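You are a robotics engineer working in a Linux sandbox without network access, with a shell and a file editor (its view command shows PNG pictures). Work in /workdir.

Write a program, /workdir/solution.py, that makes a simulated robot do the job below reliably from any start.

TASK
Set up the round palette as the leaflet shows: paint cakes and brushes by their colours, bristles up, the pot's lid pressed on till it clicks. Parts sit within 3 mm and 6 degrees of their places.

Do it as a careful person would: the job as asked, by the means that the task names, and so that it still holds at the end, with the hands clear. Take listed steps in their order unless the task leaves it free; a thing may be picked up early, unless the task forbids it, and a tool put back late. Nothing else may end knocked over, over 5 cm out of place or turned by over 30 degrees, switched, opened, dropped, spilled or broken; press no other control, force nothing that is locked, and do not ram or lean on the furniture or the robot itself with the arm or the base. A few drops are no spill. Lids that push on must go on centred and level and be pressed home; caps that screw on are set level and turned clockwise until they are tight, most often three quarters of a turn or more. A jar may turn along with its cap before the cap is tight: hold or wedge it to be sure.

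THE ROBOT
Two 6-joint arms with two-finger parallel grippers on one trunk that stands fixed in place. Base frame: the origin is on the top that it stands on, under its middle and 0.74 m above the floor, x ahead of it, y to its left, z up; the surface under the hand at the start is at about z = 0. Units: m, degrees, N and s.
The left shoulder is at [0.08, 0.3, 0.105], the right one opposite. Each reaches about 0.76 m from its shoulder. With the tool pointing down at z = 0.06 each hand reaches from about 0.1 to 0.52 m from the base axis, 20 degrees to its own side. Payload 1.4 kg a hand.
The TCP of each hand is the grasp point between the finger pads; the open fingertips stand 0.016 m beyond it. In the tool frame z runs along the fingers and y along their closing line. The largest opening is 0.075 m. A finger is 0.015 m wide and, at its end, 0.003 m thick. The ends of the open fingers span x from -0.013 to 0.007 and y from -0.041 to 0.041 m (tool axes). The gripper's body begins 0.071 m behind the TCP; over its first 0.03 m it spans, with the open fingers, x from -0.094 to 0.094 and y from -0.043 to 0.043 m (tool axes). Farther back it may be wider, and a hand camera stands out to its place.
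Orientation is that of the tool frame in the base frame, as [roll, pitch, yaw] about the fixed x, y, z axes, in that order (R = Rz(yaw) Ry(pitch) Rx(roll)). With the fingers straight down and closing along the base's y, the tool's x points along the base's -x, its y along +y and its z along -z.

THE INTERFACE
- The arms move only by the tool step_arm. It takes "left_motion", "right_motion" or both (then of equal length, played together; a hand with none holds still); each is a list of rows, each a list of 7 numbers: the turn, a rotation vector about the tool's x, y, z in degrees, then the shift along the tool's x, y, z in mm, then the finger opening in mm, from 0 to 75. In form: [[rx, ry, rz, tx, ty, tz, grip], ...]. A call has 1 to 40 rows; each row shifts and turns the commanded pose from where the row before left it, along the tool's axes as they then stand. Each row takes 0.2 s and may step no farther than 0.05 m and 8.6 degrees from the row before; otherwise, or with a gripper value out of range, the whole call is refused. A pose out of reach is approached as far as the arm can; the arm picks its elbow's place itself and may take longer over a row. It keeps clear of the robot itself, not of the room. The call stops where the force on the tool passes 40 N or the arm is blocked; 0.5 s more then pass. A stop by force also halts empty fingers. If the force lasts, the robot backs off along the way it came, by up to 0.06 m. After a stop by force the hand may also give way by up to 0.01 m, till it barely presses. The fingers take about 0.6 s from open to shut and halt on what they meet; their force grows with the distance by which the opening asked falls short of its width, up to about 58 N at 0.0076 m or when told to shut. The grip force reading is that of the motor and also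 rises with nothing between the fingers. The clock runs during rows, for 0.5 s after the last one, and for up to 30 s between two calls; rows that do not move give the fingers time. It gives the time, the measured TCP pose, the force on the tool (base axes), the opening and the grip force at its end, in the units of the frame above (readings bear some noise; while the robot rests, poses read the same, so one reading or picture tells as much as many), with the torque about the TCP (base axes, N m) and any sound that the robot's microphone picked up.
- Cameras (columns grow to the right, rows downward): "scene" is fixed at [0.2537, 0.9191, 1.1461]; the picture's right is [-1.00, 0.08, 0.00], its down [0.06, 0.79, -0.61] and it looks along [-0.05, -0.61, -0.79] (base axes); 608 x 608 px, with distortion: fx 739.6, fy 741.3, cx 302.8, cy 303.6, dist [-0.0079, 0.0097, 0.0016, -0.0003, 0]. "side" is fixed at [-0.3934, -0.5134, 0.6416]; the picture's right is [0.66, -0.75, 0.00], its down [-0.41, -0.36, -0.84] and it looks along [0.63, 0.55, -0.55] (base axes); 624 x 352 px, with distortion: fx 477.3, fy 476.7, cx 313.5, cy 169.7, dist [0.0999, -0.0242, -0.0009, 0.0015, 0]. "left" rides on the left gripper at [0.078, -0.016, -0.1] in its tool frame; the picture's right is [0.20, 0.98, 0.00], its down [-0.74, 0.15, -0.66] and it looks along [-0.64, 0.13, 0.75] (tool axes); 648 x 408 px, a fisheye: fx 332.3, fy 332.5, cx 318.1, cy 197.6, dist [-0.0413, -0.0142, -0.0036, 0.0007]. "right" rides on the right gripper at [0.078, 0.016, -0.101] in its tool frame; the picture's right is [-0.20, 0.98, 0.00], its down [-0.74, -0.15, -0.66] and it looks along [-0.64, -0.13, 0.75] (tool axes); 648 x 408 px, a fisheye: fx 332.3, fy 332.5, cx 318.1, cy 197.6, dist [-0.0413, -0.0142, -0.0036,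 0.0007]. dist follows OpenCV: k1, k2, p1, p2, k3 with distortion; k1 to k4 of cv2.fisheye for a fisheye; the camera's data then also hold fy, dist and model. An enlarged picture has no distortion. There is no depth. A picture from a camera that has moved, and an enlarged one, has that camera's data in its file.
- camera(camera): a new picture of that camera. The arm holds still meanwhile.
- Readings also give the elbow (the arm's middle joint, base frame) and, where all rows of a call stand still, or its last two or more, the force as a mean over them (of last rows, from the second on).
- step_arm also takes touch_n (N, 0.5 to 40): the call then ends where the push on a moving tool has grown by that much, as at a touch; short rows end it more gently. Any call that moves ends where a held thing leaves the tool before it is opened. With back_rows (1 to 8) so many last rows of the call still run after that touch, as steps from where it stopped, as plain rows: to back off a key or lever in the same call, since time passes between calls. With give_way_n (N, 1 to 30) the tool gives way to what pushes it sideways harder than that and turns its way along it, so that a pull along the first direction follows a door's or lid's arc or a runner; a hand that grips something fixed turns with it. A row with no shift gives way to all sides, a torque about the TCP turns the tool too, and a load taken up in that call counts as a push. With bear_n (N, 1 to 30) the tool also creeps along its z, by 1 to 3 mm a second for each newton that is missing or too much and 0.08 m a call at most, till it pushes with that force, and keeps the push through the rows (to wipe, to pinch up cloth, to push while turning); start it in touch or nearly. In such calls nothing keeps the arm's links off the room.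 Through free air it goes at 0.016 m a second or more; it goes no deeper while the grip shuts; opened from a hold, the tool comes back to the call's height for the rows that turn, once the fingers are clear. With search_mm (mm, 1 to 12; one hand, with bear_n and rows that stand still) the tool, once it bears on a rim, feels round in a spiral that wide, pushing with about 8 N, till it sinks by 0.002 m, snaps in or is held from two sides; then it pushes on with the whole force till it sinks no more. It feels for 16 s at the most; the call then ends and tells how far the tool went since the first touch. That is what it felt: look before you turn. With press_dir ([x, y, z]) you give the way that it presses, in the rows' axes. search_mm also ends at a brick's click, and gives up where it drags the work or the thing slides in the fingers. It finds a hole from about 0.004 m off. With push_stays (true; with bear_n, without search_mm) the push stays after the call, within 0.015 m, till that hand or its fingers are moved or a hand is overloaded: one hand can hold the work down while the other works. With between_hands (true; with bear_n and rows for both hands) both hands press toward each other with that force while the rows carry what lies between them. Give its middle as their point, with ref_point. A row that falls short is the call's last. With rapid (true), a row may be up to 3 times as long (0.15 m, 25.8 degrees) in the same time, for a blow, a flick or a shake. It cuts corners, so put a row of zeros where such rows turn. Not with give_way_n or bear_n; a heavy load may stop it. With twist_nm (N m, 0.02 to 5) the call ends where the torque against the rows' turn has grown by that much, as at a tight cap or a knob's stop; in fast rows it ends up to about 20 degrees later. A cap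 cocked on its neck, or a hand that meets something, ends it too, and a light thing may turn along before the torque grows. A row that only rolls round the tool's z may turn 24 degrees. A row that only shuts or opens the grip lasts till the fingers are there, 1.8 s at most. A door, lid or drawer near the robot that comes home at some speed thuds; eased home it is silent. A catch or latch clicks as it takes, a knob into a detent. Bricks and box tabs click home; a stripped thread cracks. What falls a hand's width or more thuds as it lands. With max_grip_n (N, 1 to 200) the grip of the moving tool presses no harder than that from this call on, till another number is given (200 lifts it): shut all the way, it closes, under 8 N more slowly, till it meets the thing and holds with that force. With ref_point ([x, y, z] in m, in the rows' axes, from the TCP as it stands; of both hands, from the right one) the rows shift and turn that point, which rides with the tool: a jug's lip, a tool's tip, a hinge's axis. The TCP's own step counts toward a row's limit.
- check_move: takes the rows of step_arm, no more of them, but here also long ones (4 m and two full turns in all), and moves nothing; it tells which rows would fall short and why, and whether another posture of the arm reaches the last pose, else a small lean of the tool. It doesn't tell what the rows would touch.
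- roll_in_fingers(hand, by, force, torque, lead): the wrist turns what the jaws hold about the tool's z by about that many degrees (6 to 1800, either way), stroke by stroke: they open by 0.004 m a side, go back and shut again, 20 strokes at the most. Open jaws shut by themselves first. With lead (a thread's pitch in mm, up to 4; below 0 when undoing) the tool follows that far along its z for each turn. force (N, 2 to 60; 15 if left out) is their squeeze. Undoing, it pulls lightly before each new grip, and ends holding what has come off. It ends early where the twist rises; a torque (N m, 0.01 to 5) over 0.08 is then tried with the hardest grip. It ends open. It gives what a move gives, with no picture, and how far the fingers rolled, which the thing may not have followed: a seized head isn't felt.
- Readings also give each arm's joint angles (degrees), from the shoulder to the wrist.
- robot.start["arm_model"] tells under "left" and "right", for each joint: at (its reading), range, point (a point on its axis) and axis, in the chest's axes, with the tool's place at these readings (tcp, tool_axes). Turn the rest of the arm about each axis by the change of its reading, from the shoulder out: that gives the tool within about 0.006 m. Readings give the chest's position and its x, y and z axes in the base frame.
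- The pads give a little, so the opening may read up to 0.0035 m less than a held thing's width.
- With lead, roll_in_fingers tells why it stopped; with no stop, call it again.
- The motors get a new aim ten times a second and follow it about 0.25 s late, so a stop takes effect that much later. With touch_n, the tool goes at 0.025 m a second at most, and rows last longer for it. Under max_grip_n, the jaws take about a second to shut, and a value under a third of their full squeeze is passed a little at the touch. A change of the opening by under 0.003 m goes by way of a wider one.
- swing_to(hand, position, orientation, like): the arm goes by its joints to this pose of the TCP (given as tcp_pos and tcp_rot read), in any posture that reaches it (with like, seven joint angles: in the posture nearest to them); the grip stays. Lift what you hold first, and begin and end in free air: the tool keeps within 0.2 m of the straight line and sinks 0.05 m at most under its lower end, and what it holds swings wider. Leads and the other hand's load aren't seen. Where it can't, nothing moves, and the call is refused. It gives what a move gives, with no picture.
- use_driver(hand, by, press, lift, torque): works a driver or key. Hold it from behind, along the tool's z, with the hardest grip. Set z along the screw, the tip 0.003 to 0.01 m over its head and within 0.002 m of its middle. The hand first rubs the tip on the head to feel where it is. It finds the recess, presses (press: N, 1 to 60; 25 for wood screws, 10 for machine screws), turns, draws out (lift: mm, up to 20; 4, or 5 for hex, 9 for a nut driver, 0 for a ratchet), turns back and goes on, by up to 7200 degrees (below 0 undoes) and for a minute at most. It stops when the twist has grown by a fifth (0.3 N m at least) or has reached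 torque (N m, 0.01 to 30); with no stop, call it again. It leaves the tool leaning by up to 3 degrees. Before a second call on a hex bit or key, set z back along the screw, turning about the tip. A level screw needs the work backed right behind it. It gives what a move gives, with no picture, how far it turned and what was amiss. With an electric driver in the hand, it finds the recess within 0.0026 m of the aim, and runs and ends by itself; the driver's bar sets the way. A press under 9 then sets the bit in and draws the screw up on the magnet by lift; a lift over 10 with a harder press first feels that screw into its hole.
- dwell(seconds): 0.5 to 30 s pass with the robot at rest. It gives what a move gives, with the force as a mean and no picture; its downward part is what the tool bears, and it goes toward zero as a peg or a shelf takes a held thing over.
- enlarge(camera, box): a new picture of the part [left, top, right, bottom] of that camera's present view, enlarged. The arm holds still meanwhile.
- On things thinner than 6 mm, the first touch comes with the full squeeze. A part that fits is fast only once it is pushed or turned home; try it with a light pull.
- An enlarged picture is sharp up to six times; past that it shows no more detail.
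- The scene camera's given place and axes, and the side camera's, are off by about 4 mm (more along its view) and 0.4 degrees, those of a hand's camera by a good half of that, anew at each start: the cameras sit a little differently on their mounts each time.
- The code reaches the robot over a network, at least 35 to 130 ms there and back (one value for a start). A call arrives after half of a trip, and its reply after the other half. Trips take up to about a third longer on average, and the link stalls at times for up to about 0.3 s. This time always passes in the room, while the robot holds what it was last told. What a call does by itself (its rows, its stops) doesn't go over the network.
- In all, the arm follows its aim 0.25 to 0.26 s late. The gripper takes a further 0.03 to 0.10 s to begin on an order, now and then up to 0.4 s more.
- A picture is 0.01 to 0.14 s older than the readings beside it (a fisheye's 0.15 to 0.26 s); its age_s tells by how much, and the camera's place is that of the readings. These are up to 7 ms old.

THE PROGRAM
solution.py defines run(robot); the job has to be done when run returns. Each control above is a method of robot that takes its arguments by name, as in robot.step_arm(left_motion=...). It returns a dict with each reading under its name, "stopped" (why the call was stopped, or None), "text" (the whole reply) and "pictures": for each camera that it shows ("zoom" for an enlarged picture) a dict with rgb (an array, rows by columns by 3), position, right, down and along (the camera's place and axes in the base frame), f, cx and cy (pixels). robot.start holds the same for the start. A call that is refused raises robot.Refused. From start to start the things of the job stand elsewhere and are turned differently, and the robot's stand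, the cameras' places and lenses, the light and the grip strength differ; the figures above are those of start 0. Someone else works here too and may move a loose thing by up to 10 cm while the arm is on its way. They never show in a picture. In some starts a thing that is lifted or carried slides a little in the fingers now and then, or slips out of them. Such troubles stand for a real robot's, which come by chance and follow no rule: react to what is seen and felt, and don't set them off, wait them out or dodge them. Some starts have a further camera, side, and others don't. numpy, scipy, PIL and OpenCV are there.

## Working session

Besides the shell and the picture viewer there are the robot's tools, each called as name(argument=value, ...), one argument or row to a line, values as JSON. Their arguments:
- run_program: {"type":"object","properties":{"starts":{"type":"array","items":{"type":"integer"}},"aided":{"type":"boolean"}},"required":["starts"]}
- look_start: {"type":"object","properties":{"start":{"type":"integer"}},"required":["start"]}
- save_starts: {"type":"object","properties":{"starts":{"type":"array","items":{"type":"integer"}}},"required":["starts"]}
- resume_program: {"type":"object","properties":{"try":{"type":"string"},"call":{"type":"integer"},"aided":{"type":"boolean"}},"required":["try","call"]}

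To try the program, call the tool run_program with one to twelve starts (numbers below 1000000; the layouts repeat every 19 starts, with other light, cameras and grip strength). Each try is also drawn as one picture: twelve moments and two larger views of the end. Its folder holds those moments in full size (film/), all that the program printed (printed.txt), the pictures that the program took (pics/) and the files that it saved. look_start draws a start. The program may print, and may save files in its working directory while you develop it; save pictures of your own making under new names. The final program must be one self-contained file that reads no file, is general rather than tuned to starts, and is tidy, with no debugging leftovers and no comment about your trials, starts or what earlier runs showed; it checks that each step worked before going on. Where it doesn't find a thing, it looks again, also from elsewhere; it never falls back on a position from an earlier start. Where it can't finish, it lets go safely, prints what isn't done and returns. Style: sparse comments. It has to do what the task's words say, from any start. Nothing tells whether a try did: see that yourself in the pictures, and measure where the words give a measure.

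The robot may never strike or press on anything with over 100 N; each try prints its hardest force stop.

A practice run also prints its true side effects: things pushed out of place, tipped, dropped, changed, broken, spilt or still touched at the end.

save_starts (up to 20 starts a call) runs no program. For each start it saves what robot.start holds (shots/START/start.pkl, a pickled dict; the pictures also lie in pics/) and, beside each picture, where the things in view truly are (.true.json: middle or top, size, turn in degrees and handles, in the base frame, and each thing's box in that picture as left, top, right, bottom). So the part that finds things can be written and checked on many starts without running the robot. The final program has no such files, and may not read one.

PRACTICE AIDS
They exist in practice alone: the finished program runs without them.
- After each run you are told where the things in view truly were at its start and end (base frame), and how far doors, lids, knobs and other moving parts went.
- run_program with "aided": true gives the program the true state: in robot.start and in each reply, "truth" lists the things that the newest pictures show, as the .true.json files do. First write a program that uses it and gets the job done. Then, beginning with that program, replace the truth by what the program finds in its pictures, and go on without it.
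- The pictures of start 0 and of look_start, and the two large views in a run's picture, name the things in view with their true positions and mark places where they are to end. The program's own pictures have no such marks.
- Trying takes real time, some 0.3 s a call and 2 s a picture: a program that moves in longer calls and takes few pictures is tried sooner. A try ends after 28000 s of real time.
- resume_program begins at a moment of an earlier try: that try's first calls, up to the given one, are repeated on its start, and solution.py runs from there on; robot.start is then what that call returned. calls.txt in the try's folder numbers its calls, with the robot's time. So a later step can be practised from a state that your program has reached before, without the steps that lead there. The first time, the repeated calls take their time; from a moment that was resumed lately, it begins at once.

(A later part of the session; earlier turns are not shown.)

```bash
cd /workdir && cat src/a_base.py src/b_vision.py src/c_shapes.py
```

```text
"""Sets up the round palette: twelve paint cakes, the dish, the pot and its lid, and three brushes."""
import copy
import itertools

import cv2
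import numpy as np
from scipy.optimize import least_squares
from scipy.spatial.transform import Rotation

X, Y, Z = np.eye(3)
DOWN = np.diag([-1.0, 1.0, -1.0])


class Setback(Exception):
    """A step that did not work out and may be tried again."""


# Geometry

def length(v):
    return np.linalg.norm(v, axis=-1)


def unit(v):
    v = np.asarray(v, float)
    return v / np.maximum(length(v), 1e-12)[..., None]


def about(axis, degrees):
    """Turns about the x (0), y (1) or z (2) axis."""
    a = np.radians(degrees)
    R = np.zeros(np.shape(a) + (3, 3))
    i, j = (axis + 1) % 3, (axis + 2) % 3
    R[..., axis, axis] = 1
    R[..., i, i] = R[..., j, j] = np.cos(a)
    R[..., j, i], R[..., i, j] = np.sin(a), -np.sin(a)
    return R


def spin(vector):
    return cv2.Rodrigues(np.asarray(vector, float))[0]


def rotvec(R):
    return Rotation.from_matrix(R).as_rotvec()


def angle(a, b):
    return np.degrees(np.arccos(np.clip((unit(a) * unit(b)).sum(-1), -1, 1)))


def bearing(v):
    return np.degrees(np.arctan2(v[..., 1], v[..., 0]))


def heading(degrees):
    return about(2, degrees)[..., 0]


def align(a, b):
    """The shortest turn that takes direction a to direction b."""
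    c = np.cross(a, b)
    if length(c) < 1e-9:
        c = np.cross(a, X if abs(a[0]) < 0.9 else Y)
    return spin(unit(c) * np.radians(angle(a, b)))


def pose(p=(0, 0, 0), R=np.eye(3)):
    T = np.zeros(np.broadcast_shapes(np.shape(p)[:-1], np.shape(R)[:-2]) + (4, 4))
    T[..., :3, :3], T[..., :3, 3], T[..., 3, 3] = R, p, 1
    return T


def inv(T):
    R = np.swapaxes(T[..., :3, :3], -1, -2)
    return pose(-(R @ T[..., :3, 3:])[..., 0], R)


def apply(T, P):
    P = np.asarray(P, float)
    return P @ np.swapaxes(T[..., :3, :3], -1, -2) + (T[..., :3, 3] if P.ndim == 1 or T.ndim == 2 else T[..., None, :3, 3])


def shifted(T, d):
    return pose(T[..., :3, 3] + d, T[..., :3, :3])


def nudge(d, centre):
    """The motion that turns by d[3:] about centre and shifts by d[:3]."""
    R = spin(d[3:])
    return pose(centre - R @ centre + d[:3], R)


def motion(A, B, centre):
    """The nudge about centre that takes pose A to pose B."""
    D = B @ inv(A)
    return np.concatenate([apply(D, centre) - centre, rotvec(D[..., :3, :3])], -1)


def between(A, B, t):
    return nudge(t * motion(A, B, A[:3, 3]), A[:3, 3]) @ A


def apart(A, B):
    """The distance and the angle between two poses."""
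    D = inv(A) @ B
    return length(D[..., :3, 3]), np.degrees(length(rotvec(D[..., :3, :3])))


def grid(*axes):
    return np.stack(np.meshgrid(*axes, indexing='ij'), -1).reshape(-1, len(axes))


def ring(n):
    return heading(np.arange(n) * 360 / n)


def drum(T, radius, height, n=24):
    """Points round both ends of a cylinder."""
    return apply(T, np.concatenate([radius * ring(n), radius * ring(n) + height * Z]))


# Pictures

class View:
    """A picture with its lens and the best known pose of its camera."""

    def __init__(self, picture):
        self.rgb = np.asarray(picture['rgb'])
        self.size = np.array(self.rgb.shape[1::-1])
        self.f = np.array([picture['f'], picture.get('fy', picture['f'])])
        self.c = np.array([picture['cx'], picture['cy']])
        self.model = picture.get('model')
        self.dist = np.array(picture.get('dist', [0.0] * 5), float)
        axes = np.array([picture['right'], picture['down'], picture['along']], float).T
        self.T = pose(picture['position'], Rotation.from_matrix(axes).as_matrix())
        self.smooth = cv2.GaussianBlur(self.rgb.astype(np.float32), (0, 0), 0.8)
        self.free = np.zeros(self.rgb.shape[:2], np.uint8)
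        self.free[2:-2, 2:-2] = 1
        if self.model == 'fisheye':
            black = (self.rgb.max(2) < 6).astype(np.uint8)
            black[:, self.size[0] // 8:-self.size[0] // 8] = 0
            self.free[cv2.dilate(black, np.ones((9, 9), np.uint8)) > 0] = 0

    @property
    def eye(self):
        return self.T[:3, 3]

    def depth(self, P):
        return (P - self.eye) @ self.T[:3, 2]

    def project(self, P):
        q = (np.asarray(P, float) - self.eye) @ self.T[:3, :3]
        k = self.dist
        if self.model == 'fisheye':
            r = np.maximum(np.hypot(q[..., 0], q[..., 1]), 1e-9)
            t = np.arctan2(r, q[..., 2])
            s = np.minimum(t, 1.3) ** 2
            xy = q[..., :2] * (t * (1 + s * (k[0] + s * (k[1] + s * (k[2] + s * k[3])))) / r)[..., None]
        else:
            xy = q[..., :2] / np.maximum(q[..., 2:], 1e-3)
            if self.model:
                x, y = xy[..., 0], xy[..., 1]
                s = np.minimum(x * x + y * y, 1.0)
                g = 1 + s * (k[0] + s * (k[1] + s * k[4]))
                xy = np.stack([x * g + 2 * k[2] * x * y + k[3] * (s + 2 * x * x),
                               y * g + k[2] * (s + 2 * y * y) + 2 * k[3] * x * y], -1)
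        return np.clip(xy * self.f + self.c, -9000, 9000)

    def rays(self, uv):
        xy = ((np.asarray(uv, float) - self.c) / self.f).reshape(-1, 1, 2)
        if self.model == 'fisheye':
            xy = cv2.fisheye.undistortPoints(xy, np.eye(3), self.dist[:4])
        elif self.model:
            xy = cv2.undistortPoints(xy, np.eye(3), self.dist)
        d = np.concatenate([xy[:, 0], np.ones((len(xy), 1))], 1)
        return (unit(d) @ self.T[:3, :3].T).reshape(np.shape(uv)[:-1] + (3,))

    def on_level(self, uv, z):
        d = self.rays(uv)
        return self.eye + d * ((z - self.eye[2]) / np.minimum(d[..., 2:], -0.05))

    def sample(self, uv, image=None):
        image = self.smooth if image is None else image
        flat = np.asarray(uv, np.float32).reshape(-1, 2)
        out = np.zeros((len(flat),) + image.shape[2:], np.float32)
        for i in range(0, len(flat), 30000):
            out[i:i + 30000] = cv2.remap(image, flat[None, i:i + 30000], None, cv2.INTER_LINEAR,
                                         borderMode=cv2.BORDER_REPLICATE)[0]
        return out.reshape(np.shape(uv)[:-1] + image.shape[2:])

    def shows(self, P):
        """Which points are in the picture and not behind the robot."""
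        i = np.rint(np.clip(self.project(P), 0, self.size - 1)).astype(int)
        return (self.free[i[..., 1], i[..., 0]] > 0) & (self.depth(P) > 0.01)

    def blank(self, mask, P, margin=0):
        """Clears the convex outline of the points, and a margin in pixels round it, from a mask."""
        P = P[self.depth(P) > 0.005]
        if len(P) > 2:
            hull = cv2.convexHull(np.rint(self.project(P)).astype(np.int32))
            cv2.fillConvexPoly(mask, hull, 0)
            if margin:
                cv2.polylines(mask, [hull], True, 0, int(2 * margin))


# Colours

RING = 'pink red orange yellow white grey black brown green teal blue purple'.split()
TINTS = {
    'pink': (175, 110, 126), 'red': (151, 52, 47), 'orange': (186, 100, 44), 'yellow': (194, 159, 45),
    'white': (195, 192, 183), 'grey': (124, 124, 122), 'black': (47, 47, 46), 'brown': (96, 68, 51),
    'green': (65, 115, 55), 'teal': (50, 119, 116), 'blue': (54, 76, 131), 'purple': (87, 59, 110),
    'slate': (58, 76, 90), 'mint': (108, 136, 118),
    'plate': (177, 170, 155), 'board': (151, 130, 95), 'table': (106, 123, 103),
}


def tone(rgb):
    """Two chroma coordinates and log brightness."""
    c = np.asarray(rgb, np.float32) + 10
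    total = c.sum(-1)
    return np.stack([(c[..., 0] - c[..., 1]) / total, (c[..., 0] + c[..., 1] - 2 * c[..., 2]) / (1.73 * total),
                     np.log(total / 3)], -1)


def unlike(tones, tint, shade=0.4):
    """The distance from a reference colour; shade counts for little."""
    ref = tone(TINTS[tint])
    d = tones - ref
    strength = np.hypot(*ref[:2])
    along = ref[:2] / max(strength, 1e-6)
    a = (d[..., 0] * along[0] + d[..., 1] * along[1]) / (0.02 + 0.17 * strength)
    b = (d[..., 1] * along[0] - d[..., 0] * along[1]) / (0.02 + 0.05 * strength)
    return np.sqrt(a * a + b * b + (d[..., 2] / np.where(d[..., 2] < 0, shade, 0.625 * shade)) ** 2)


# Fitting models to edges

class Edges:
    """Points on a model's edges with their tangents, outward ways, inner colours and weights, and its tubes."""

    def __init__(self):
        self.rows, self.tubes = [], []

    def add(self, P, tangent, out, tint, weight):
        if len(P):
            self.rows.append((P, tangent + 0 * P, out + 0 * P, np.full(len(P), tint, object), np.full(len(P), weight)))

    def line(self, a, b, out, tint, n, weight=1.0):
        a, b = np.array(a, float), np.array(b, float)
        self.add(a + np.outer((np.arange(n) + 0.5) / n, b - a), unit(b - a), np.asarray(out, float), tint, weight)

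    def circle(self, c, radius, tint='', n=24, weight=1.0, facing=None):
        radial = ring(n)
        if facing is not None:
            radial = radial[radial @ unit(facing * [1, 1, 0]) > 0.2]
        self.add(c + radius * radial, np.cross(Z, radial), radial, tint, weight)

    def outline(self, c, radius, height, eye, tint, n=48, weight=1.0, fillet=0.001, ends=(-1, 1)):
        """The silhouette of a cylinder with rounded edges that stands on c."""
        radial = ring(n)
        tangent = np.cross(Z, radial)
        for end in ends:
            P = c + (radius - fillet) * radial + Z * (height - fillet if end > 0 else fillet)
            m = unit(np.cross(tangent, P - eye))
            m *= np.sign((m * radial).sum(1))[:, None]
            keep = m[:, 2] * end > 0
            self.add((P + fillet * m)[keep], tangent[keep], m[keep], tint, weight)
        far = length((eye - c)[:2])
        count = min(30, int(height * n / (2 * np.pi * radius)))
        for side in (-1, 1) if far > radius else ():
            m = heading(bearing(eye - c) + side * np.degrees(np.arccos(radius / far)))
            self.line(c + radius * m, c + radius * m + height * Z, m, tint, count, weight)

    def placed(self, T):
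        P, tangent, out, tint, weight = (np.concatenate(column) for column in zip(*self.rows))
        return apply(T, P), tangent @ T[:3, :3].T, out @ T[:3, :3].T, tint, weight


def hidden(P, eye, tubes, margin=0.0008):
    """Which points lie behind one of the tubes (pose, inner radius, outer radius, height)."""
    out = np.zeros(len(P), bool)
    skip = 0.003 / length(eye - P)
    for T, inner, outer, height in tubes:
        A = (P - T[:3, 3]) @ T[:3, :3]
        D = (eye - P) @ T[:3, :3]
        rise = np.where(np.abs(D[:, 2]) < 1e-9, 1e-9, D[:, 2])
        ta, tb = -A[:, 2] / rise, (height - A[:, 2]) / rise
        t0, t1 = np.maximum(np.minimum(ta, tb), skip), np.minimum(np.maximum(ta, tb), 1)
        near = np.clip(-(A[:, :2] * D[:, :2]).sum(1) / ((D[:, :2] ** 2).sum(1) + 1e-12), t0, t1)
        r = [length(A[:, :2] + t[:, None] * D[:, :2]) for t in (near, t0, t1)]
        own = (np.abs(length(A[:, :2]) - (inner + outer) / 2) < (outer - inner) / 2 + 2e-4) \
            & (np.abs(A[:, 2] - height / 2) < height / 2 + 2e-4)
        m = np.where(own, -0.001, margin)
        out |= (t1 > t0) & (r[0] < outer + m) & (np.maximum(r[1], r[2]) > inner - m)
    return out


def expected_edges(view, model, T, tubes):
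    edges = model(apply(inv(T), view.eye))
    P, tangent, out, tint, weight = edges.placed(T)
    keep = view.shows(P)
    keep[keep] = ~hidden(P[keep], view.eye, list(tubes) + [(T @ own[0],) + own[1:] for own in edges.tubes])
    P, tangent, out = P[keep], tangent[keep], out[keep]
    weight = weight[keep] * length(np.cross(tangent, unit(P - view.eye)))
    uv = view.project(P)
    normal = unit(view.project(P + 1e-4 * tangent) - uv)[:, ::-1] * [1, -1]
    normal *= np.where(((view.project(P + 1e-4 * out) - uv) * normal).sum(1) < 0, -1, 1)[:, None]
    return P, uv, normal, tint[keep], weight


def find_edges(view, uv, normal, tint, reach):
    """How far along each normal the likeliest edge lies, and how clear it is."""
    s = np.arange(-reach - 2.5, reach + 2.6, 0.5)
    points, tangent = uv[:, None] + s[None, :, None] * normal[:, None], normal[:, None, ::-1] * [1, -1]
    lines = view.sample(np.stack([points - 0.8 * tangent, points + 0.8 * tangent]))
    logs, tones = np.log(lines + 25), tone(lines.mean(0))
    contrast, slope = (length((v[:, :, 6:-4] - v[:, :, 4:-6]).mean(0)) for v in (logs, lines ** 1.3))
    askew = length(logs[1] - logs[0])[:, 5:-5] / 1.6
    s, clear, appeal = s[5:-5], contrast ** 3 / (contrast ** 2 + 2 * askew ** 2 + 1e-9), np.ones_like(slope)
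    for name in set(tint) - {''}:
        k = tint == name
        d = unlike(tones[k], name, 0.7)
        inside, outside = d[:, :-10], d[:, 10:]
        clear[k] *= np.clip(0.7 + 0.5 * (outside - inside), 0.02, 1) / (1 + (inside / 3.0) ** 4)
        appeal[k] = np.clip(0.4 + 0.6 * (outside - inside), 0.2, 1)
    clear[:, 1:-1] *= (slope[:, 1:-1] >= slope[:, :-2]) & (slope[:, 1:-1] > slope[:, 2:])
    k = 1 + (np.sqrt(clear * appeal) * np.exp(-0.5 * (s / (0.9 * reach)) ** 2))[:, 1:-1].argmax(1)
    i = np.arange(len(uv))
    a, b, c = slope[i, k - 1], slope[i, k], slope[i, k + 1]
    return s[k] + 0.25 * np.clip((a - c) / np.minimum(a - 2 * b + c, -1e-9), -1, 1), np.clip((clear[i, k] - 0.008) / 0.03, 0, 1)


class Fit:
    """A fitted pose with the weight of the edges that bear it out, of those expected, and its covariance."""

    def __init__(self, T, count, total, spread):
        self.T, self.count, self.total, self.spread = T, count, total, spread
        self.share = count / max(total, 1.0)


def track(views, model, T, sigma, reaches, tubes=(), centre=(0, 0, 0), axes=None, prior=None, slack=1e-6):
    """Fits a model's pose to the edges in the views.

    sigma is how far its centre may shift along the axes (m) and it may turn about them (degrees) from the
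    prior pose; slack is how far each camera may be off (m); reaches are the search widths (pixels).
    """
    prior = T if prior is None else prior
    centre = apply(prior, centre)
    scale = np.kron(np.eye(2), prior[:3, :3] if axes is None else axes) * np.r_[sigma[:3], np.radians(sigma[3:])]
    x = np.r_[np.linalg.solve(scale, motion(prior, T, centre)), np.zeros(2 * len(views))]
    for reach in reaches:
        T = nudge(scale @ x[:6], centre) @ prior
        pivot = centre + (scale @ x[:6])[:3]
        steps = [nudge(column * 0.01, pivot) for column in scale.T]
        rows, errors, weights, total = [], [], [], 0.0
        for i, view in enumerate(views):
            P, uv, normal, tint, weight = expected_edges(view, model, T, tubes)
            if len(P):
                J = np.zeros((len(P), len(x)))
                J[:, :6] = np.stack([((view.project(apply(S, P)) - uv) * normal).sum(1) * 100 for S in steps], 1)
                give = slack * view.f[0] / length(pivot - view.eye)
                J[:, 6 + 2 * i:8 + 2 * i] = give * normal
                error, clear = find_edges(view, uv + give * x[6 + 2 * i:8 + 2 * i], normal, tint, reach)
                rows.append(J)
                errors.append(error)
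                weights.append(weight * clear)
                total += weight.sum()
        if not rows:
            return Fit(T, 0.0, 0.0, scale @ scale.T)
        J, e, w = np.concatenate(rows), np.concatenate(errors), np.concatenate(weights)
        dx = np.zeros(len(x))
        for width in np.geomspace(reach, max(0.5, reach / 5), 6):
            k = w / (1 + ((e - J @ dx) / width) ** 2) ** 2
            H = J.T @ (J * k[:, None]) + np.eye(len(x))
            dx = np.linalg.solve(H, J.T @ (k * e) - x)
        x = x + dx
    count = (w / (1 + ((e - J @ dx) / 0.9) ** 4)).sum()
    return Fit(nudge(scale @ x[:6], centre) @ prior, count, total, scale @ np.linalg.inv(H)[:6, :6] @ scale.T)


# The palette, the board and the parts

BOARD = np.array([0.163, 0.44, 0.012])
FLOOR, RACK = 0.024, 0.022
WELLS = {name: 0.098 * heading(15 + 30 * i) for i, name in enumerate(RING)}
SOCKETS = {'red': np.array([-0.032, -0.052, 0]), 'yellow': np.array([0, -0.052, 0]), 'blue': np.array([0.032, -0.052, 0])}
POT_SEAT, DISH_SEAT = np.array([0.032, 0.014, 0]), np.array([-0.040, 0.014, 0])
SOCKET_HEIGHT = 0.036
PALETTE_TUBES = [(pose(c), 0.0155, 0.019, 0.006) for c in WELLS.values()] \
    + [(pose(c), 0.0, 0.0108, SOCKET_HEIGHT) for c in SOCKETS.values()] \
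    + [(pose(POT_SEAT), 0.0255, 0.030, 0.010), (pose(DISH_SEAT), 0.0215, 0.026, 0.005)]


def palette_model(eye):
    edges = Edges()
    edges.outline(-0.012 * Z, 0.130, 0.012, eye, 'plate', 160, 0.5, 0.0015, (1,))
    for name, c in WELLS.items():
        weight = 0.4 if name == 'white' else 1.0
        edges.circle(c, 0.0064, name, 20, weight)
        edges.circle(c * 0.1224 / 0.098, 0.0042, name, 14, weight)
    for name, c in SOCKETS.items():
        edges.outline(c, 0.0108, SOCKET_HEIGHT, eye, name, 28)
    edges.tubes = PALETTE_TUBES
    return edges


def board_model(eye):
    edges = Edges()
    corners = np.array([[1, 1, 0], [-1, 1, 0], [-1, -1, 0], [1, -1, 0]]) * BOARD
    for a, b in zip(corners, np.roll(corners, -1, 0)):
        out = unit(a + b)
        drop = BOARD[2] * Z if (eye - a) @ out > 0 else 0
        edges.line(a - drop, b - drop, out, 'board', int(length(b - a) / 0.012))
    return edges


class Part:
    """A loose round thing. Its pose has the origin in its underside and z along its axis.

    Its top has a hollow of radius bore. It belongs at seat on the palette, where it sinks by depth; the
    fingers hold it above the height hold.
    """
    slim = False

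    def __init__(self, name, tint, radius, height, bore, seat, depth, hold):
        self.name, self.tint, self.radius, self.height, self.bore = name, tint, radius, height, bore
        self.seat, self.depth, self.hold = pose(seat), depth, hold
        self.painted = height
        self.T = self.last = self.rack = None
        self.placed = self.sure = self.tumbled = self.clicked = False
        self.ghosts = []
        self.tries = 20

    def lose(self):
        self.last = self.centre
        self.T, self.sure, self.placed = None, False, False

    @property
    def ready(self):
        return True

    @property
    def done(self):
        return self.placed

    @property
    def middle(self):
        return self.painted / 2 * Z

    @property
    def centre(self):
        return apply(self.T, self.middle)

    def posed(self, centre, axis):
        """The pose with this centre and axis, and x as far up as can be."""
        axis = unit(axis)
        y = unit(np.cross(axis, Z if abs(axis[2]) < 0.9999 else X))
        return pose(centre - self.painted / 2 * axis, np.stack([np.cross(y, axis), y, axis], 1))

    def drop(self, axis):
        """How far the centre lies above the lowest point."""
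        return self.painted / 2 * abs(axis[2]) + self.radius * length(axis[:2])

    def hull(self, T=None, margin=0.0):
        return drum((self.T if T is None else T) @ pose(-margin * Z), self.radius + margin, self.height + 2 * margin)

    def skin(self, eye):
        """Points of its own colour that face the eye."""
        side = ring(16)[ring(16) @ unit(eye * [1, 1, 0] + 1e-9) > 0.5]
        P = [self.radius * side + t * self.painted * Z for t in np.linspace(0.2, 0.85, 7 if self.slim else 3)]
        if not self.slim and not 0 < eye[2] < self.height:
            P += [r * self.radius * ring(16) + (eye[2] > 0) * self.height * Z for r in (0.6, 0.75, 0.9)]
        return np.concatenate(P)

    def model(self, eye):
        edges = Edges()
        edges.outline(0 * Z, self.radius, self.height, eye, self.tint)
        if not 0 < eye[2] < self.height:
            edges.circle((self.height - 0.0003 if eye[2] > 0 else 0.0003) * Z, self.radius - 0.0003, '', 48, 0.4, eye)
        return edges

    def balls(self):
        n = max(2, int(self.height / 0.012) + 1)
        P = np.concatenate([self.radius * ring(10) + z * Z for z in np.linspace(0, self.height, n)])
        return np.c_[P, np.full(len(P), 0.001)]


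class Vessel(Part):
    """A glossy open thing, known best by its rim."""

    def model(self, eye):
        edges = Edges()
        edges.outline(0 * Z, self.radius, self.height, eye, self.tint, 64, 0.5)
        if eye[2] > self.height:
            edges.circle((self.height - 0.0002) * Z, self.bore + 0.0001, '', 64, 0.8)
            edges.circle((self.height - 0.0005) * Z, self.radius - 0.0002, '', 64, 0.3, eye)
        return edges


class Lid(Part):
    def __init__(self, pot):
        super().__init__('lid', 'orange', 0.028, 0.013, 0.016, POT_SEAT + 0.0493 * Z, 0.007, 0.0025)
        self.pot = pot

    @property
    def ready(self):
        return self.pot.placed

    @property
    def done(self):
        return self.placed and self.clicked


class Brush(Part):
    slim = True

    def __init__(self, tint):
        super().__init__(tint + ' brush', tint, 0.006, 0.150, 0.0, SOCKETS[tint], SOCKET_HEIGHT, 0.048)
        self.painted = 0.103

    def model(self, eye):
        edges = Edges()
        edges.outline(0 * Z, self.radius, 0.099, eye, self.tint, 16, 1.0, 0.0025, (-1,))
        edges.outline(0.106 * Z, 0.0049, 0.020, eye, '', 16, 0.7, 0.0, ())
        radial = ring(24)[ring(24) @ unit(eye * [1, 1, 0]) > 0.5]
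        edges.add(0.0052 * radial + self.painted * Z, np.cross(Z, radial), Z, self.tint, 1.0)
        return edges

    def rails(self):
        """Boxes round the rails of the rack, where it has lain."""
        return [(self.rack, np.array([-0.02, -0.023, z - 0.005]), np.array([0.002, 0.023, z + 0.005])) for z in (0.030, 0.099)]

    def balls(self):
        z = np.linspace(self.radius, self.height - self.radius, 24)
        return np.c_[np.outer(z, Z), np.full(len(z), self.radius)]


def kit():
    """The parts, step by step as the leaflet has them."""
    def cakes(names):
        return [Part(name + ' cake', name, 0.015, 0.016, 0.0112, WELLS[name], 0.006, 0.007) for name in names.split()]
    dish = Vessel('dish', 'slate', 0.021, 0.018, 0.018, DISH_SEAT, 0.005, 0.0065)
    pot = Vessel('pot', 'mint', 0.025, 0.056, 0.022, POT_SEAT, 0.010, 0.036)
    return [cakes('pink red orange yellow'), cakes('green teal blue purple'), cakes('white grey black brown'),
            [dish, pot], [Lid(pot)], [Brush(tint) for tint in ('blue', 'yellow', 'red')]]
```

```bash
cd /workdir && cat src/d_arm.py src/e_room.py
```

```text
# The arms

SIDE = {'left': 1, 'right': -1}
UPPER, FORE, BEND, WRIST = 0.264, 0.2522, 13.77, 0.074
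HAND = np.array([0.044, 0.0, 0.1664])
LIMITS = np.array([[-138, -80, 32, -80, -80, -112], [138, 110, 168, 81, 80, 112]])
MASSES = np.array([1.3, 1.0, 0.45, 0.4, 0.7])

# A finger's outline in two convex pieces: x, thickness and z in the tool frame.
FINGER_TIP = np.array([[0.004, 0.002, 0.0158], [-0.007, 0.002, 0.0158], [0.006, 0.0046, 0.003],
                       [0.006, 0.0064, -0.007], [-0.028, 0.0064, -0.007]])
FINGER_ROOT = np.array([[0.006, 0.0064, -0.007], [-0.028, 0.0064, -0.007], [0.008, 0.023, -0.05],
                        [-0.046, 0.02, -0.034], [-0.094, 0.023, -0.06], [0.008, 0.023, -0.075], [-0.094, 0.023, -0.075]])


def chain(q):
    """The tool's pose, the shoulder, elbow, wrist and wrist centre, and the joints' axes, from the arm's base."""
    q = np.moveaxis(q, -1, 0)
    R0 = about(2, q[0])
    R1 = R0 @ about(1, q[1] + q[2] + q[3])
    R = R1 @ about(0, q[4]) @ about(2, q[5])
    shoulder = 0.02 * R0[..., 0]
    elbow = shoulder + UPPER * (R0 @ about(1, q[1]))[..., 2]
    wrist = elbow + FORE * (R0 @ about(1, q[1] + q[2] - BEND))[..., 2]
    centre = wrist + WRIST * R1[..., 2]
    axes = np.stack([R0[..., 2], R0[..., 1], R0[..., 1], R0[..., 1], R1[..., 0], R[..., 2]], -2)
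    return pose(centre + R @ HAND, R), np.stack([shoulder, elbow, wrist, centre], -2), axes


def joints(T):
    """The joint angles for a tool pose; past the arm's reach, those of the stretched arm."""
    centre = T[..., :3, 3] - T[..., :3, :3] @ HAND
    yaw = bearing(centre)
    M = about(2, -yaw) @ T[..., :3, :3]
    pitch = np.degrees(np.arctan2(M[..., 0, 2], M[..., 2, 2])) % 360
    M = about(1, -pitch) @ M
    r = length(centre[..., :2]) - 0.02 - WRIST * np.sin(np.radians(pitch))
    z = centre[..., 2] - WRIST * np.cos(np.radians(pitch))
    fold = np.arccos(np.clip((r * r + z * z - UPPER ** 2 - FORE ** 2) / (2 * UPPER * FORE), -1, 0.97))
    lift = np.degrees(np.arctan2(r, z) - np.arctan2(FORE * np.sin(fold), UPPER + FORE * np.cos(fold)))
    elbow = np.degrees(fold) + BEND
    return np.stack([yaw, lift, elbow, pitch - lift - elbow, np.degrees(np.arctan2(-M[..., 1, 2], M[..., 2, 2])),
                     np.degrees(np.arctan2(-M[..., 0, 1], M[..., 0, 0]))], -1)


def gravity(q):
    """The torque of the links' weight about each joint."""
    T, points, axes = chain(q)
    shoulder, elbow, wrist, centre = np.moveaxis(points, -2, 0)
    places = np.stack([(shoulder + elbow) / 2, (elbow + wrist) / 2, (wrist + centre) / 2,
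                       centre + 0.02 * T[..., :3, 2], apply(T, [-0.036, 0, -0.08])], -2)
    torques = [0 * q[..., 0]]
    for j, pivot in enumerate([shoulder, elbow, wrist, centre, centre]):
        moment = MASSES[j:] @ (places[..., j:, :] - pivot[..., None, :])
        torques.append((np.cross(moment, -9.81 * Z) * axes[..., j + 1, :]).sum(-1))
    return np.stack(torques, -1)


def leeway(q):
    """The degrees left to the nearest joint limit."""
    return np.minimum(q - LIMITS[0], LIMITS[1] - q).min(-1)


def finger_pieces(opening):
    return [np.concatenate([piece * [1, side, 1], piece * [1, 0, 1]]) + side * opening / 2 * Y
            for side in (-1, 1) for piece in (FINGER_TIP, FINGER_ROOT)]


def finger_model(opening):
    def model(eye):
        edges = Edges()
        for side in (-1, 1):
            def at(x, y, z):
                return x, side * (y + opening / 2), z
            edges.line(at(0.0061, 0.0048, 0.002), at(0.0061, 0.0067, -0.008), side * Y, 'black', 8)
            edges.line(at(0.0063, 0.0099, -0.0185), at(0.0065, 0.0167, -0.035), side * Y, 'black', 10)
            edges.line(at(-0.0102, 0.0004, 0.0114), at(-0.0296, 0.0012, -0.0092), -side * Y, 'black', 16)
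            edges.line(at(0.0015, 0.0003, 0.0158), at(-0.005, 0.0003, 0.0158), Z, 'black', 4)
            edges.line(at(0.0025, 0.0005, 0.0158), at(0.0025, 0.0016, 0.0158), Z, 'black', 2, 2.0)
        return edges
    return model


class Calibration:
    """Where the tool and its camera truly are for given readings.

    The rows of the state are the base's pose, the camera's mount, and for each joint its offset, its sag under
    load, its backlash and its scale error.
    """
    USUAL = np.array([[0] * 6, [0] * 6, [0] * 6, [0, 0.05, 0, 0.2, 0.15, 0], [0.1, 0, 0, 0.12, 0.1, 0], [0] * 6])
    SIGMA = np.array([[0.02, 0.015, 0.008, 0.012, 0.015, 0.015], [0.003, 0.003, 0.003, 0.005, 0.005, 0.005],
                      [1, 1, 1, 4, 2.5, 3], [0.01, 0.04, 0.08, 0.15, 0.15, 0.05],
                      [0.03, 0.02, 0.02, 0.08, 0.08, 0.1], [0.08, 0.15, 0.15, 0.15, 0.15, 0.05]])
    NOISE = np.diag(np.r_[[0.0004] * 3, [0.0015] * 3] ** 2)

    def __init__(self, base, mount):
        self.base, self.mount = base, mount
        self.usual, self.sigma = self.USUAL.copy(), self.SIGMA.copy()
        self.state = self.USUAL.copy()
        self.sightings = []

    @staticmethod
    def loads(q, lash):
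        g = gravity(q)
        pressed = np.tanh(g / 0.1)
        pressed[..., 0] = lash
        return np.stack([1 + 0 * q, g, pressed, (q - [0, 30, 100, 50, 0, 0]) / 50], -2)

    def true_base(self, state=None):
        return self.base @ nudge((self.state if state is None else state)[0], np.zeros(3))

    def true_mount(self, state=None):
        return nudge((self.state if state is None else state)[1], np.zeros(3)) @ self.mount

    def true_joints(self, q, lash=0):
        return q + (self.loads(q, lash) * self.state[2:]).sum(-2)

    def set_mount(self, shift):
        self.usual[1, :3] = self.state[1, :3] = shift
        self.sigma[1, :3] = 0.0004

    def add(self, q, lash, lens, camera, centre, spread):
        """Takes in a camera pose measured with a covariance about centre; lens is its pose on the mount."""
        whiten = np.linalg.inv(np.linalg.cholesky(spread + self.NOISE))
        self.sightings = self.sightings[:12] + self.sightings[12:][-50:] \
            + [(q, self.loads(q, lash), lens @ inv(camera), centre, whiten)]
        q, loads, back, centre, whiten = (np.array(column) for column in zip(*self.sightings))

        def misfit(x):
            state = self.usual + x.reshape(6, 6) * self.sigma
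            D = self.true_base(state) @ chain(q + (loads * state[2:]).sum(-2))[0] @ self.true_mount(state) @ back
            d = np.concatenate([(D[:, :3, :3] @ centre[..., None])[..., 0] + D[:, :3, 3] - centre,
                                rotvec(D[:, :3, :3])], 1)
            e = (whiten @ d[..., None])[..., 0]
            return np.r_[(e / (1 + (e / 3) ** 2) ** 0.25).ravel(), x]
        x = least_squares(misfit, ((self.state - self.usual) / self.sigma).ravel(), method='lm', max_nfev=400).x
        self.state = self.usual + x.reshape(6, 6) * self.sigma


class Arm:
    """One arm. Joint angles are as read; poses are true ones."""
    LASH = 0.2

    def __init__(self, robot, hand):
        self.robot, self.hand = robot, hand
        self.base = pose([0.06, 0.3 * SIDE[hand], 0.105])
        self.gear = None
        self.read(robot.start)
        self.opening = min(self.width, 0.075)
        self.lens = View(robot.start['pictures'][hand])
        self.cal = Calibration(self.base, inv(self.reading) @ self.lens.T)
        self.held = self.grasp = None
        self.berth = 0.002
        self.balked = False
        self.heard = ''
        self.rest = self.q

    def read(self, reply, way=()):
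        R = Rotation.from_euler('xyz', reply[self.hand + '_tcp_rot'], degrees=True).as_matrix()
        self.reading = pose(reply[self.hand + '_tcp_pos'], R)
        self.q = joints(inv(self.base) @ self.reading)
        self.width = reply[self.hand + '_gripper_width']
        self.force = np.array(reply[self.hand + '_wrist_force'])
        yaws = np.array([q[0] for q in way] or [self.q[0]])
        gone = np.cumsum(np.abs(np.diff(yaws, prepend=yaws[0])) + 1e-9)
        for yaw in yaws + (self.q[0] - yaws[-1]) * gone / gone[-1]:
            self.gear = yaw if self.gear is None else np.clip(self.gear, yaw - self.LASH, yaw + self.LASH)
        self.lash = (self.gear - self.q[0]) / self.LASH

    @property
    def tool(self):
        return self.forward(self.q, self.lash)

    def forward(self, q, lash=0):
        return self.cal.true_base() @ chain(self.cal.true_joints(q, lash))[0]

    def solve(self, T, lash=0):
        q = wanted = joints(inv(self.cal.true_base()) @ T)
        for _ in range(2):
            q = q + wanted - self.cal.true_joints(q, lash)
        return q

    def gripper_balls(self, opening):
        """Balls (x, y, z, radius) that cover the gripper with a margin; the fingers come first."""
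        balls = []
        for piece, links in ((FINGER_TIP, ((0, 1, 3), (0, 2, 3), (2, 3, 2), (1, 4, 5))),
                             (FINGER_ROOT, ((0, 2, 4), (1, 3, 3), (3, 4, 4), (0, 3, 3), (2, 4, 6)))):
            for a, b, n in links:
                for x, thick, z in np.linspace(piece[a], piece[b], n):
                    margin = 0.06 * (0.0158 - z)
                    balls += [(x, side * (opening / 2 + y), z, margin) for side in (-1, 1) for y in (0, thick)]
        fingers = len(balls)
        balls += [(x, y, -0.086, 0.022) for x, y in grid(np.linspace(-0.08, -0.006, 4), np.linspace(-0.033, 0.033, 3))]
        balls += [(-0.044, 0, z, 0.038) for z in (-0.115, -0.14, -0.166)]
        camera = self.cal.mount[:3, 3] - 0.012 * self.cal.mount[:3, 2]
        balls += [(*camera, 0.024)] + [(*(camera * t + np.array([-0.044, 0, -0.125]) * (1 - t)), 0.012) for t in (0.4, 0.6, 0.8)]
        return np.array(balls), fingers

    def link_balls(self, q):
        """Balls that cover the links: the upper arm's four, the forearm's five, and the wrist's."""
        _, points, axes = chain(self.cal.true_joints(q))
        shoulder, elbow, wrist, centre = np.moveaxis(points, -2, 0)
        balls = [(shoulder + t * (elbow - shoulder), 0.04) for t in (0.25, 0.45, 0.65, 0.85)] + [(elbow, 0.058)]
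        balls += [(elbow + t * (wrist - elbow), 0.046) for t in (0.25, 0.5, 0.75, 1.0)]
        balls += [(centre - t * axes[..., 4, :], 0.042) for t in (0.0, 0.06)] + [(wrist - 0.04 * axes[..., 4, :], 0.036)]
        return apply(self.cal.true_base(), np.stack([b[0] for b in balls], -2)), np.array([b[1] for b in balls])

    def rows(self, way, pace):
        """Rows that follow a way in joint space, starting and ending gently."""
        way = np.concatenate([np.linspace(a, b, int(np.abs(b - a).max()) + 1, endpoint=False)
                              for a, b in zip(way, way[1:])] + [way[-1:]])
        T = chain(way)[0]
        shift, turn = apart(T[:-1], T[1:])
        cost = np.max([shift / 0.042, turn / 7.5, np.abs(np.diff(way, axis=0)).max(1) / 7.5], 0) / pace + 1e-9
        total = np.r_[0, np.cumsum(cost)]
        n = int(np.ceil(total[-1] + 2 * min(1.0, total[-1])))
        speed = np.minimum(np.minimum(np.arange(n) + 1, n - np.arange(n)) / 3, 1)
        marks = np.r_[0, np.cumsum(speed)] / speed.sum() * total[-1]
        T = chain(np.stack([np.interp(marks, total, column) for column in way.T], 1))[0]
        D = inv(T[:-1]) @ T[1:]
        return np.c_[np.degrees(rotvec(D[:, :3, :3])), D[:, :3, 3] * 1000, np.full(n, self.opening * 1000)].tolist()

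    def still(self, n):
        return [[0, 0, 0, 0, 0, 0, float(self.opening * 1000)]] * n

    def step(self, rows, way=(), **options):
        reply = self.robot.step_arm(**{self.hand + '_motion': rows}, **options)
        self.read(reply, () if reply['stopped'] else way)
        self.balked = "the robot's body" in reply['text']
        self.heard += str(reply.get('heard') or '')
        return reply

    def follow(self, way, pace=1.0):
        way = np.concatenate([[self.q], way])
        rows = self.rows(way, pace) + self.still(2)
        for i in range(0, len(rows), 40):
            reply = self.step(rows[i:i + 40], way if i + 40 >= len(rows) else ())
            if reply['stopped']:
                raise Setback(reply['stopped'])

    def line(self, A, B):
        n = 1 + int(apart(A, B)[0] / 0.01)
        return self.solve(np.array([between(A, B, t) for t in np.arange(1, n + 1) / n]))

    def move(self, T, pace=0.4, within=None):
        """Goes straight to a pose; with within (m), corrects till it is that near."""
        for attempt in range(4):
            way = self.line(self.tool, T)
            swing = way[-1, 0] - self.gear
            way[-1] = self.solve(T, self.lash if abs(swing) < 0.05 else -np.sign(swing))
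            if leeway(way).min() < -3:
                raise Setback('out of reach')
            self.follow(way, pace)
            shift, turn = apart(self.tool, T)
            if within is None or (shift < within and turn < 0.6):
                break

    def nudge(self, shift):
        """Shifts the commanded pose a little, whatever holds the tool up; gives why it was stopped, if it was."""
        row = [0, 0, 0, *(1000 * shift @ self.tool[:3, :3]).tolist(), float(self.opening * 1000)]
        return self.step([row] + self.still(2))['stopped']

    def heard_click(self):
        return 'snap' in self.heard or 'click' in self.heard

    def grip(self, opening, force=None):
        self.opening = min(opening, 0.075)
        return self.step(self.still(2), **({'max_grip_n': force} if force else {}))

    def holds(self):
        return self.held is not None and self.width > min(2 * self.held.radius, self.held.height) - 0.005


# What the arms must keep clear of

def box_gap(P, T, low, high):
    d = np.abs((P - T[:3, 3]) @ T[:3, :3] - (low + high) / 2) - (high - low) / 2
    return length(np.maximum(d, 0)) + np.minimum(d.max(-1), 0)


def drum_gap(P, T, radius, height):
    A = (P - T[:3, 3]) @ T[:3, :3]
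    a, b = np.hypot(A[..., 0], A[..., 1]) - radius, np.abs(A[..., 2] - height / 2) - height / 2
    return np.hypot(np.maximum(a, 0), np.maximum(b, 0)) + np.minimum(np.maximum(a, b), 0)


def ball_gap(P, radii, Q, sizes):
    return (length(P[..., :, None, :] - Q[..., None, :, :]) - radii[:, None] - sizes).min((-1, -2))


class Room:
    """The poses of the board, the palette and the parts, and the furniture round them."""
    TUCKED = np.array([0, -15, 105, 70, 0, 0])

    def __init__(self, arms, parts):
        self.arms, self.parts = arms, parts
        self.board = self.palette = None
        self.rng = np.random.default_rng(2)

    def loose(self):
        held = [arm.held for arm in self.arms]
        return [part for part in self.parts if part.T is not None and part not in held]

    def move_palette(self, T):
        T = pose([*T[:2, 3], FLOOR], about(2, bearing(T[:3, 0])))
        self.palette = T
        for part in self.parts:
            if part.placed:
                part.T = T @ part.seat

    def tubes(self, but=None):
        """What may hide an edge."""
        return [(self.palette @ tube[0],) + tube[1:] for tube in PALETTE_TUBES] \
            + [(part.T, 0.0, part.radius, part.height) for part in self.parts if part.T is not None and part is not but]

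    def level(self, P):
        """The height of the table, board or palette under each point."""
        on_board = (np.abs(apply(inv(self.board), P))[..., :2] < BOARD[:2]).all(-1)
        return np.where(length((P - self.palette[:3, 3])[..., :2]) < 0.13, FLOOR, np.where(on_board, BOARD[2], 0.0))

    def ground_gap(self, P):
        return np.min([P[..., 2], box_gap(P, self.board, -BOARD, BOARD * [1, 1, 0]),
                       drum_gap(P, shifted(self.palette, -0.012 * Z), 0.130, 0.012),
                       drum_gap(P, self.palette, 0.117, 0.006)], 0)

    def leaflet(self):
        return self.board @ pose([0.186, 0, -BOARD[2]], about(1, 24)), np.array([0, -0.225, 0]), np.array([0.3, 0.225, 0.34])

    def thing_gap(self, P, but=None):
        """The distance to the parts and the furniture, but for the ground and the arms."""
        B = apply(inv(self.board), P)
        gaps = [0.37 - B[..., 0], B[..., 1] + 0.59, box_gap(P, *self.leaflet())]
        gaps += [box_gap(P, *rail) for part in self.parts if part.rack is not None for rail in part.rails()]
        drums = [(pose(), 0.062, 0.1), (pose([0, 0, 0.05], about(1, -10)), 0.04, 0.9),
                 (self.palette @ pose(POT_SEAT), 0.030, 0.010)]
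        drums += [(self.palette @ pose(c), 0.0108, SOCKET_HEIGHT) for c in SOCKETS.values()]
        drums += [(part.T, part.radius + 0.001, part.height) for part in self.loose() if part is not but]
        low, high = P.reshape(-1, 3).min(0), P.reshape(-1, 3).max(0)
        for T, radius, height in drums:
            c = apply(T, height / 2 * Z)
            if length(c - np.clip(c, low, high)) < np.hypot(radius, height / 2) + 0.1:
                gaps.append(drum_gap(P, T, radius, height))
        return np.min(gaps, 0)

    def stand_gap(self, P):
        gaps = []
        for arm in self.arms:
            foot = pose(arm.base[:3, 3] * [1, 1, 0])
            gaps += [drum_gap(P, foot, 0.046, 0.13), box_gap(P, foot, np.array([-0.04, -0.103, 0]), np.array([0.04, 0.103, 0.012]))]
        return np.min(gaps, 0)

    def own_gap(self, P, balls):
        """The room between a hand's balls at P and the stands; the robot keeps its cameras farther off."""
        return (self.stand_gap(P) - balls[:, 3] - 0.008 * (balls[:, 0] > 0.06)).min(-1)

    def hand_balls(self, arm, opening=None, loaded=True):
        balls, fingers = arm.gripper_balls(arm.opening if opening is None else opening)
        if loaded and arm.held:
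            load = arm.held.balls()
            balls = np.concatenate([balls, np.c_[apply(arm.grasp, load[:, :3]), load[:, 3]]])
        return balls, fingers

    def clearance(self, arm, q, opening=None, loaded=True, but=None, now=False):
        """For each set of joint angles, the room left to the ground and to all else, with the other arm parked or as now."""
        balls, fingers = self.hand_balls(arm, opening, loaded)
        P, radii = apply(arm.forward(q), balls[:, :3]), balls[:, 3]
        links, sizes = arm.link_balls(q)
        gaps = [(self.thing_gap(P, but) - radii).min(-1), self.own_gap(P, balls) - arm.berth,
                (np.minimum(self.thing_gap(links, but), self.ground_gap(links)) - sizes).min(-1),
                (self.stand_gap(links[:, 5:]) - sizes[5:]).min(-1),
                ball_gap(P[:, fingers:], radii[fingers:], links[:, :7], sizes[:7] - 0.006)]
        for other in self.arms:
            if other is not arm:
                Q, others = self.robot_balls(other, other.q if now else other.rest)
                gaps.append(ball_gap(np.concatenate([P[:, fingers:], links], 1), np.r_[radii[fingers:], sizes], Q, others) - 0.02)
        return (self.ground_gap(P) - radii).min(-1), np.min(gaps, 0)

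    def robot_balls(self, arm, q):
        balls, fingers = arm.gripper_balls(arm.opening)
        tips = np.array([[-0.01, y, -0.015, 0.034] for y in (-0.025, 0.025)] + [[-0.04, y, -0.05, 0.04] for y in (-0.03, 0.03)])
        balls = np.concatenate([balls[fingers:], tips])
        links, sizes = arm.link_balls(q)
        return np.concatenate([links, apply(arm.forward(q), balls[:, :3])]), np.r_[sizes, balls[:, 3]]

    def lowest(self, arm, q):
        balls = self.hand_balls(arm)[0]
        return (apply(arm.forward(q), balls[:, :3])[..., 2] - balls[:, 3]).min(-1)

    def raised(self, arm, q, lift):
        """Joint angles that lift the tool, or tip it outward where the wrist bends no farther."""
        up = arm.solve(shifted(arm.forward(q), np.multiply.outer(lift, Z)))
        up[..., 3:] = np.clip(up[..., 3:], np.minimum(LIMITS[0], q)[..., 3:], np.maximum(LIMITS[1], q)[..., 3:])
        return np.where(np.asarray(lift)[..., None] > 0, up, q)

    def route(self, arm, goal, headroom=0.075, tries=150):
        """A way in joint space: straight up, across above the parts, and straight down."""
        def rise(q, height):
            lift = max(height - self.lowest(arm, q), 0)
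            return self.raised(arm, q, np.linspace(0, lift, 2 + int(lift / 0.01)))

        def stops(a, b, k):
            if k < 10:
                return [a] + [np.r_[q[0], self.TUCKED[1:5], q[5]] for q in (a, b) if k % 2] + [b]
            vias = a + np.sort(self.rng.uniform(size=(1 + k % 2, 1)), 0) * (b - a)
            vias = vias + self.rng.normal(0, [12, 15, 20, 15, 25, 40], vias.shape)
            return [a, *np.clip(vias, *LIMITS), b]
        ends = np.minimum(*self.clearance(arm, np.array([arm.q, goal]), now=True))
        for k in range(tries):
            height = headroom + (0, 0.04, 0.08, 0.13, 0.19)[k // 2 % 5]
            up, down = rise(arm.q, height), rise(goal, height)[::-1]
            if k >= 10:
                up, down = up[:self.rng.integers(2, len(up) + 1)], down[-self.rng.integers(2, len(down) + 1):]
            corners = stops(up[-1], down[0], k)
            across = np.concatenate([np.linspace(a, b, 2 + int(np.abs(b - a).max() / 2.5)) for a, b in zip(corners, corners[1:])])
            if k < 10:
                across = self.raised(arm, across, np.maximum(height - self.lowest(arm, across), 0))
            way = np.concatenate([up, across, down])
            tips = arm.forward(way)[:, :3, 3]
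            needed = np.minimum(0.012, np.minimum(ends[0] + 0.1 * length((tips - tips[0])[:, :2]),
                                                  ends[1] + 0.1 * length((tips - tips[-1])[:, :2])) - 0.003)
            if leeway(way).min() > min(-5, leeway(arm.q) - 1) and all(
                    (np.minimum(*self.clearance(arm, way[::n], now=True)) > needed[::n]).all() for n in (5, 1)):
                return way
        return None
```

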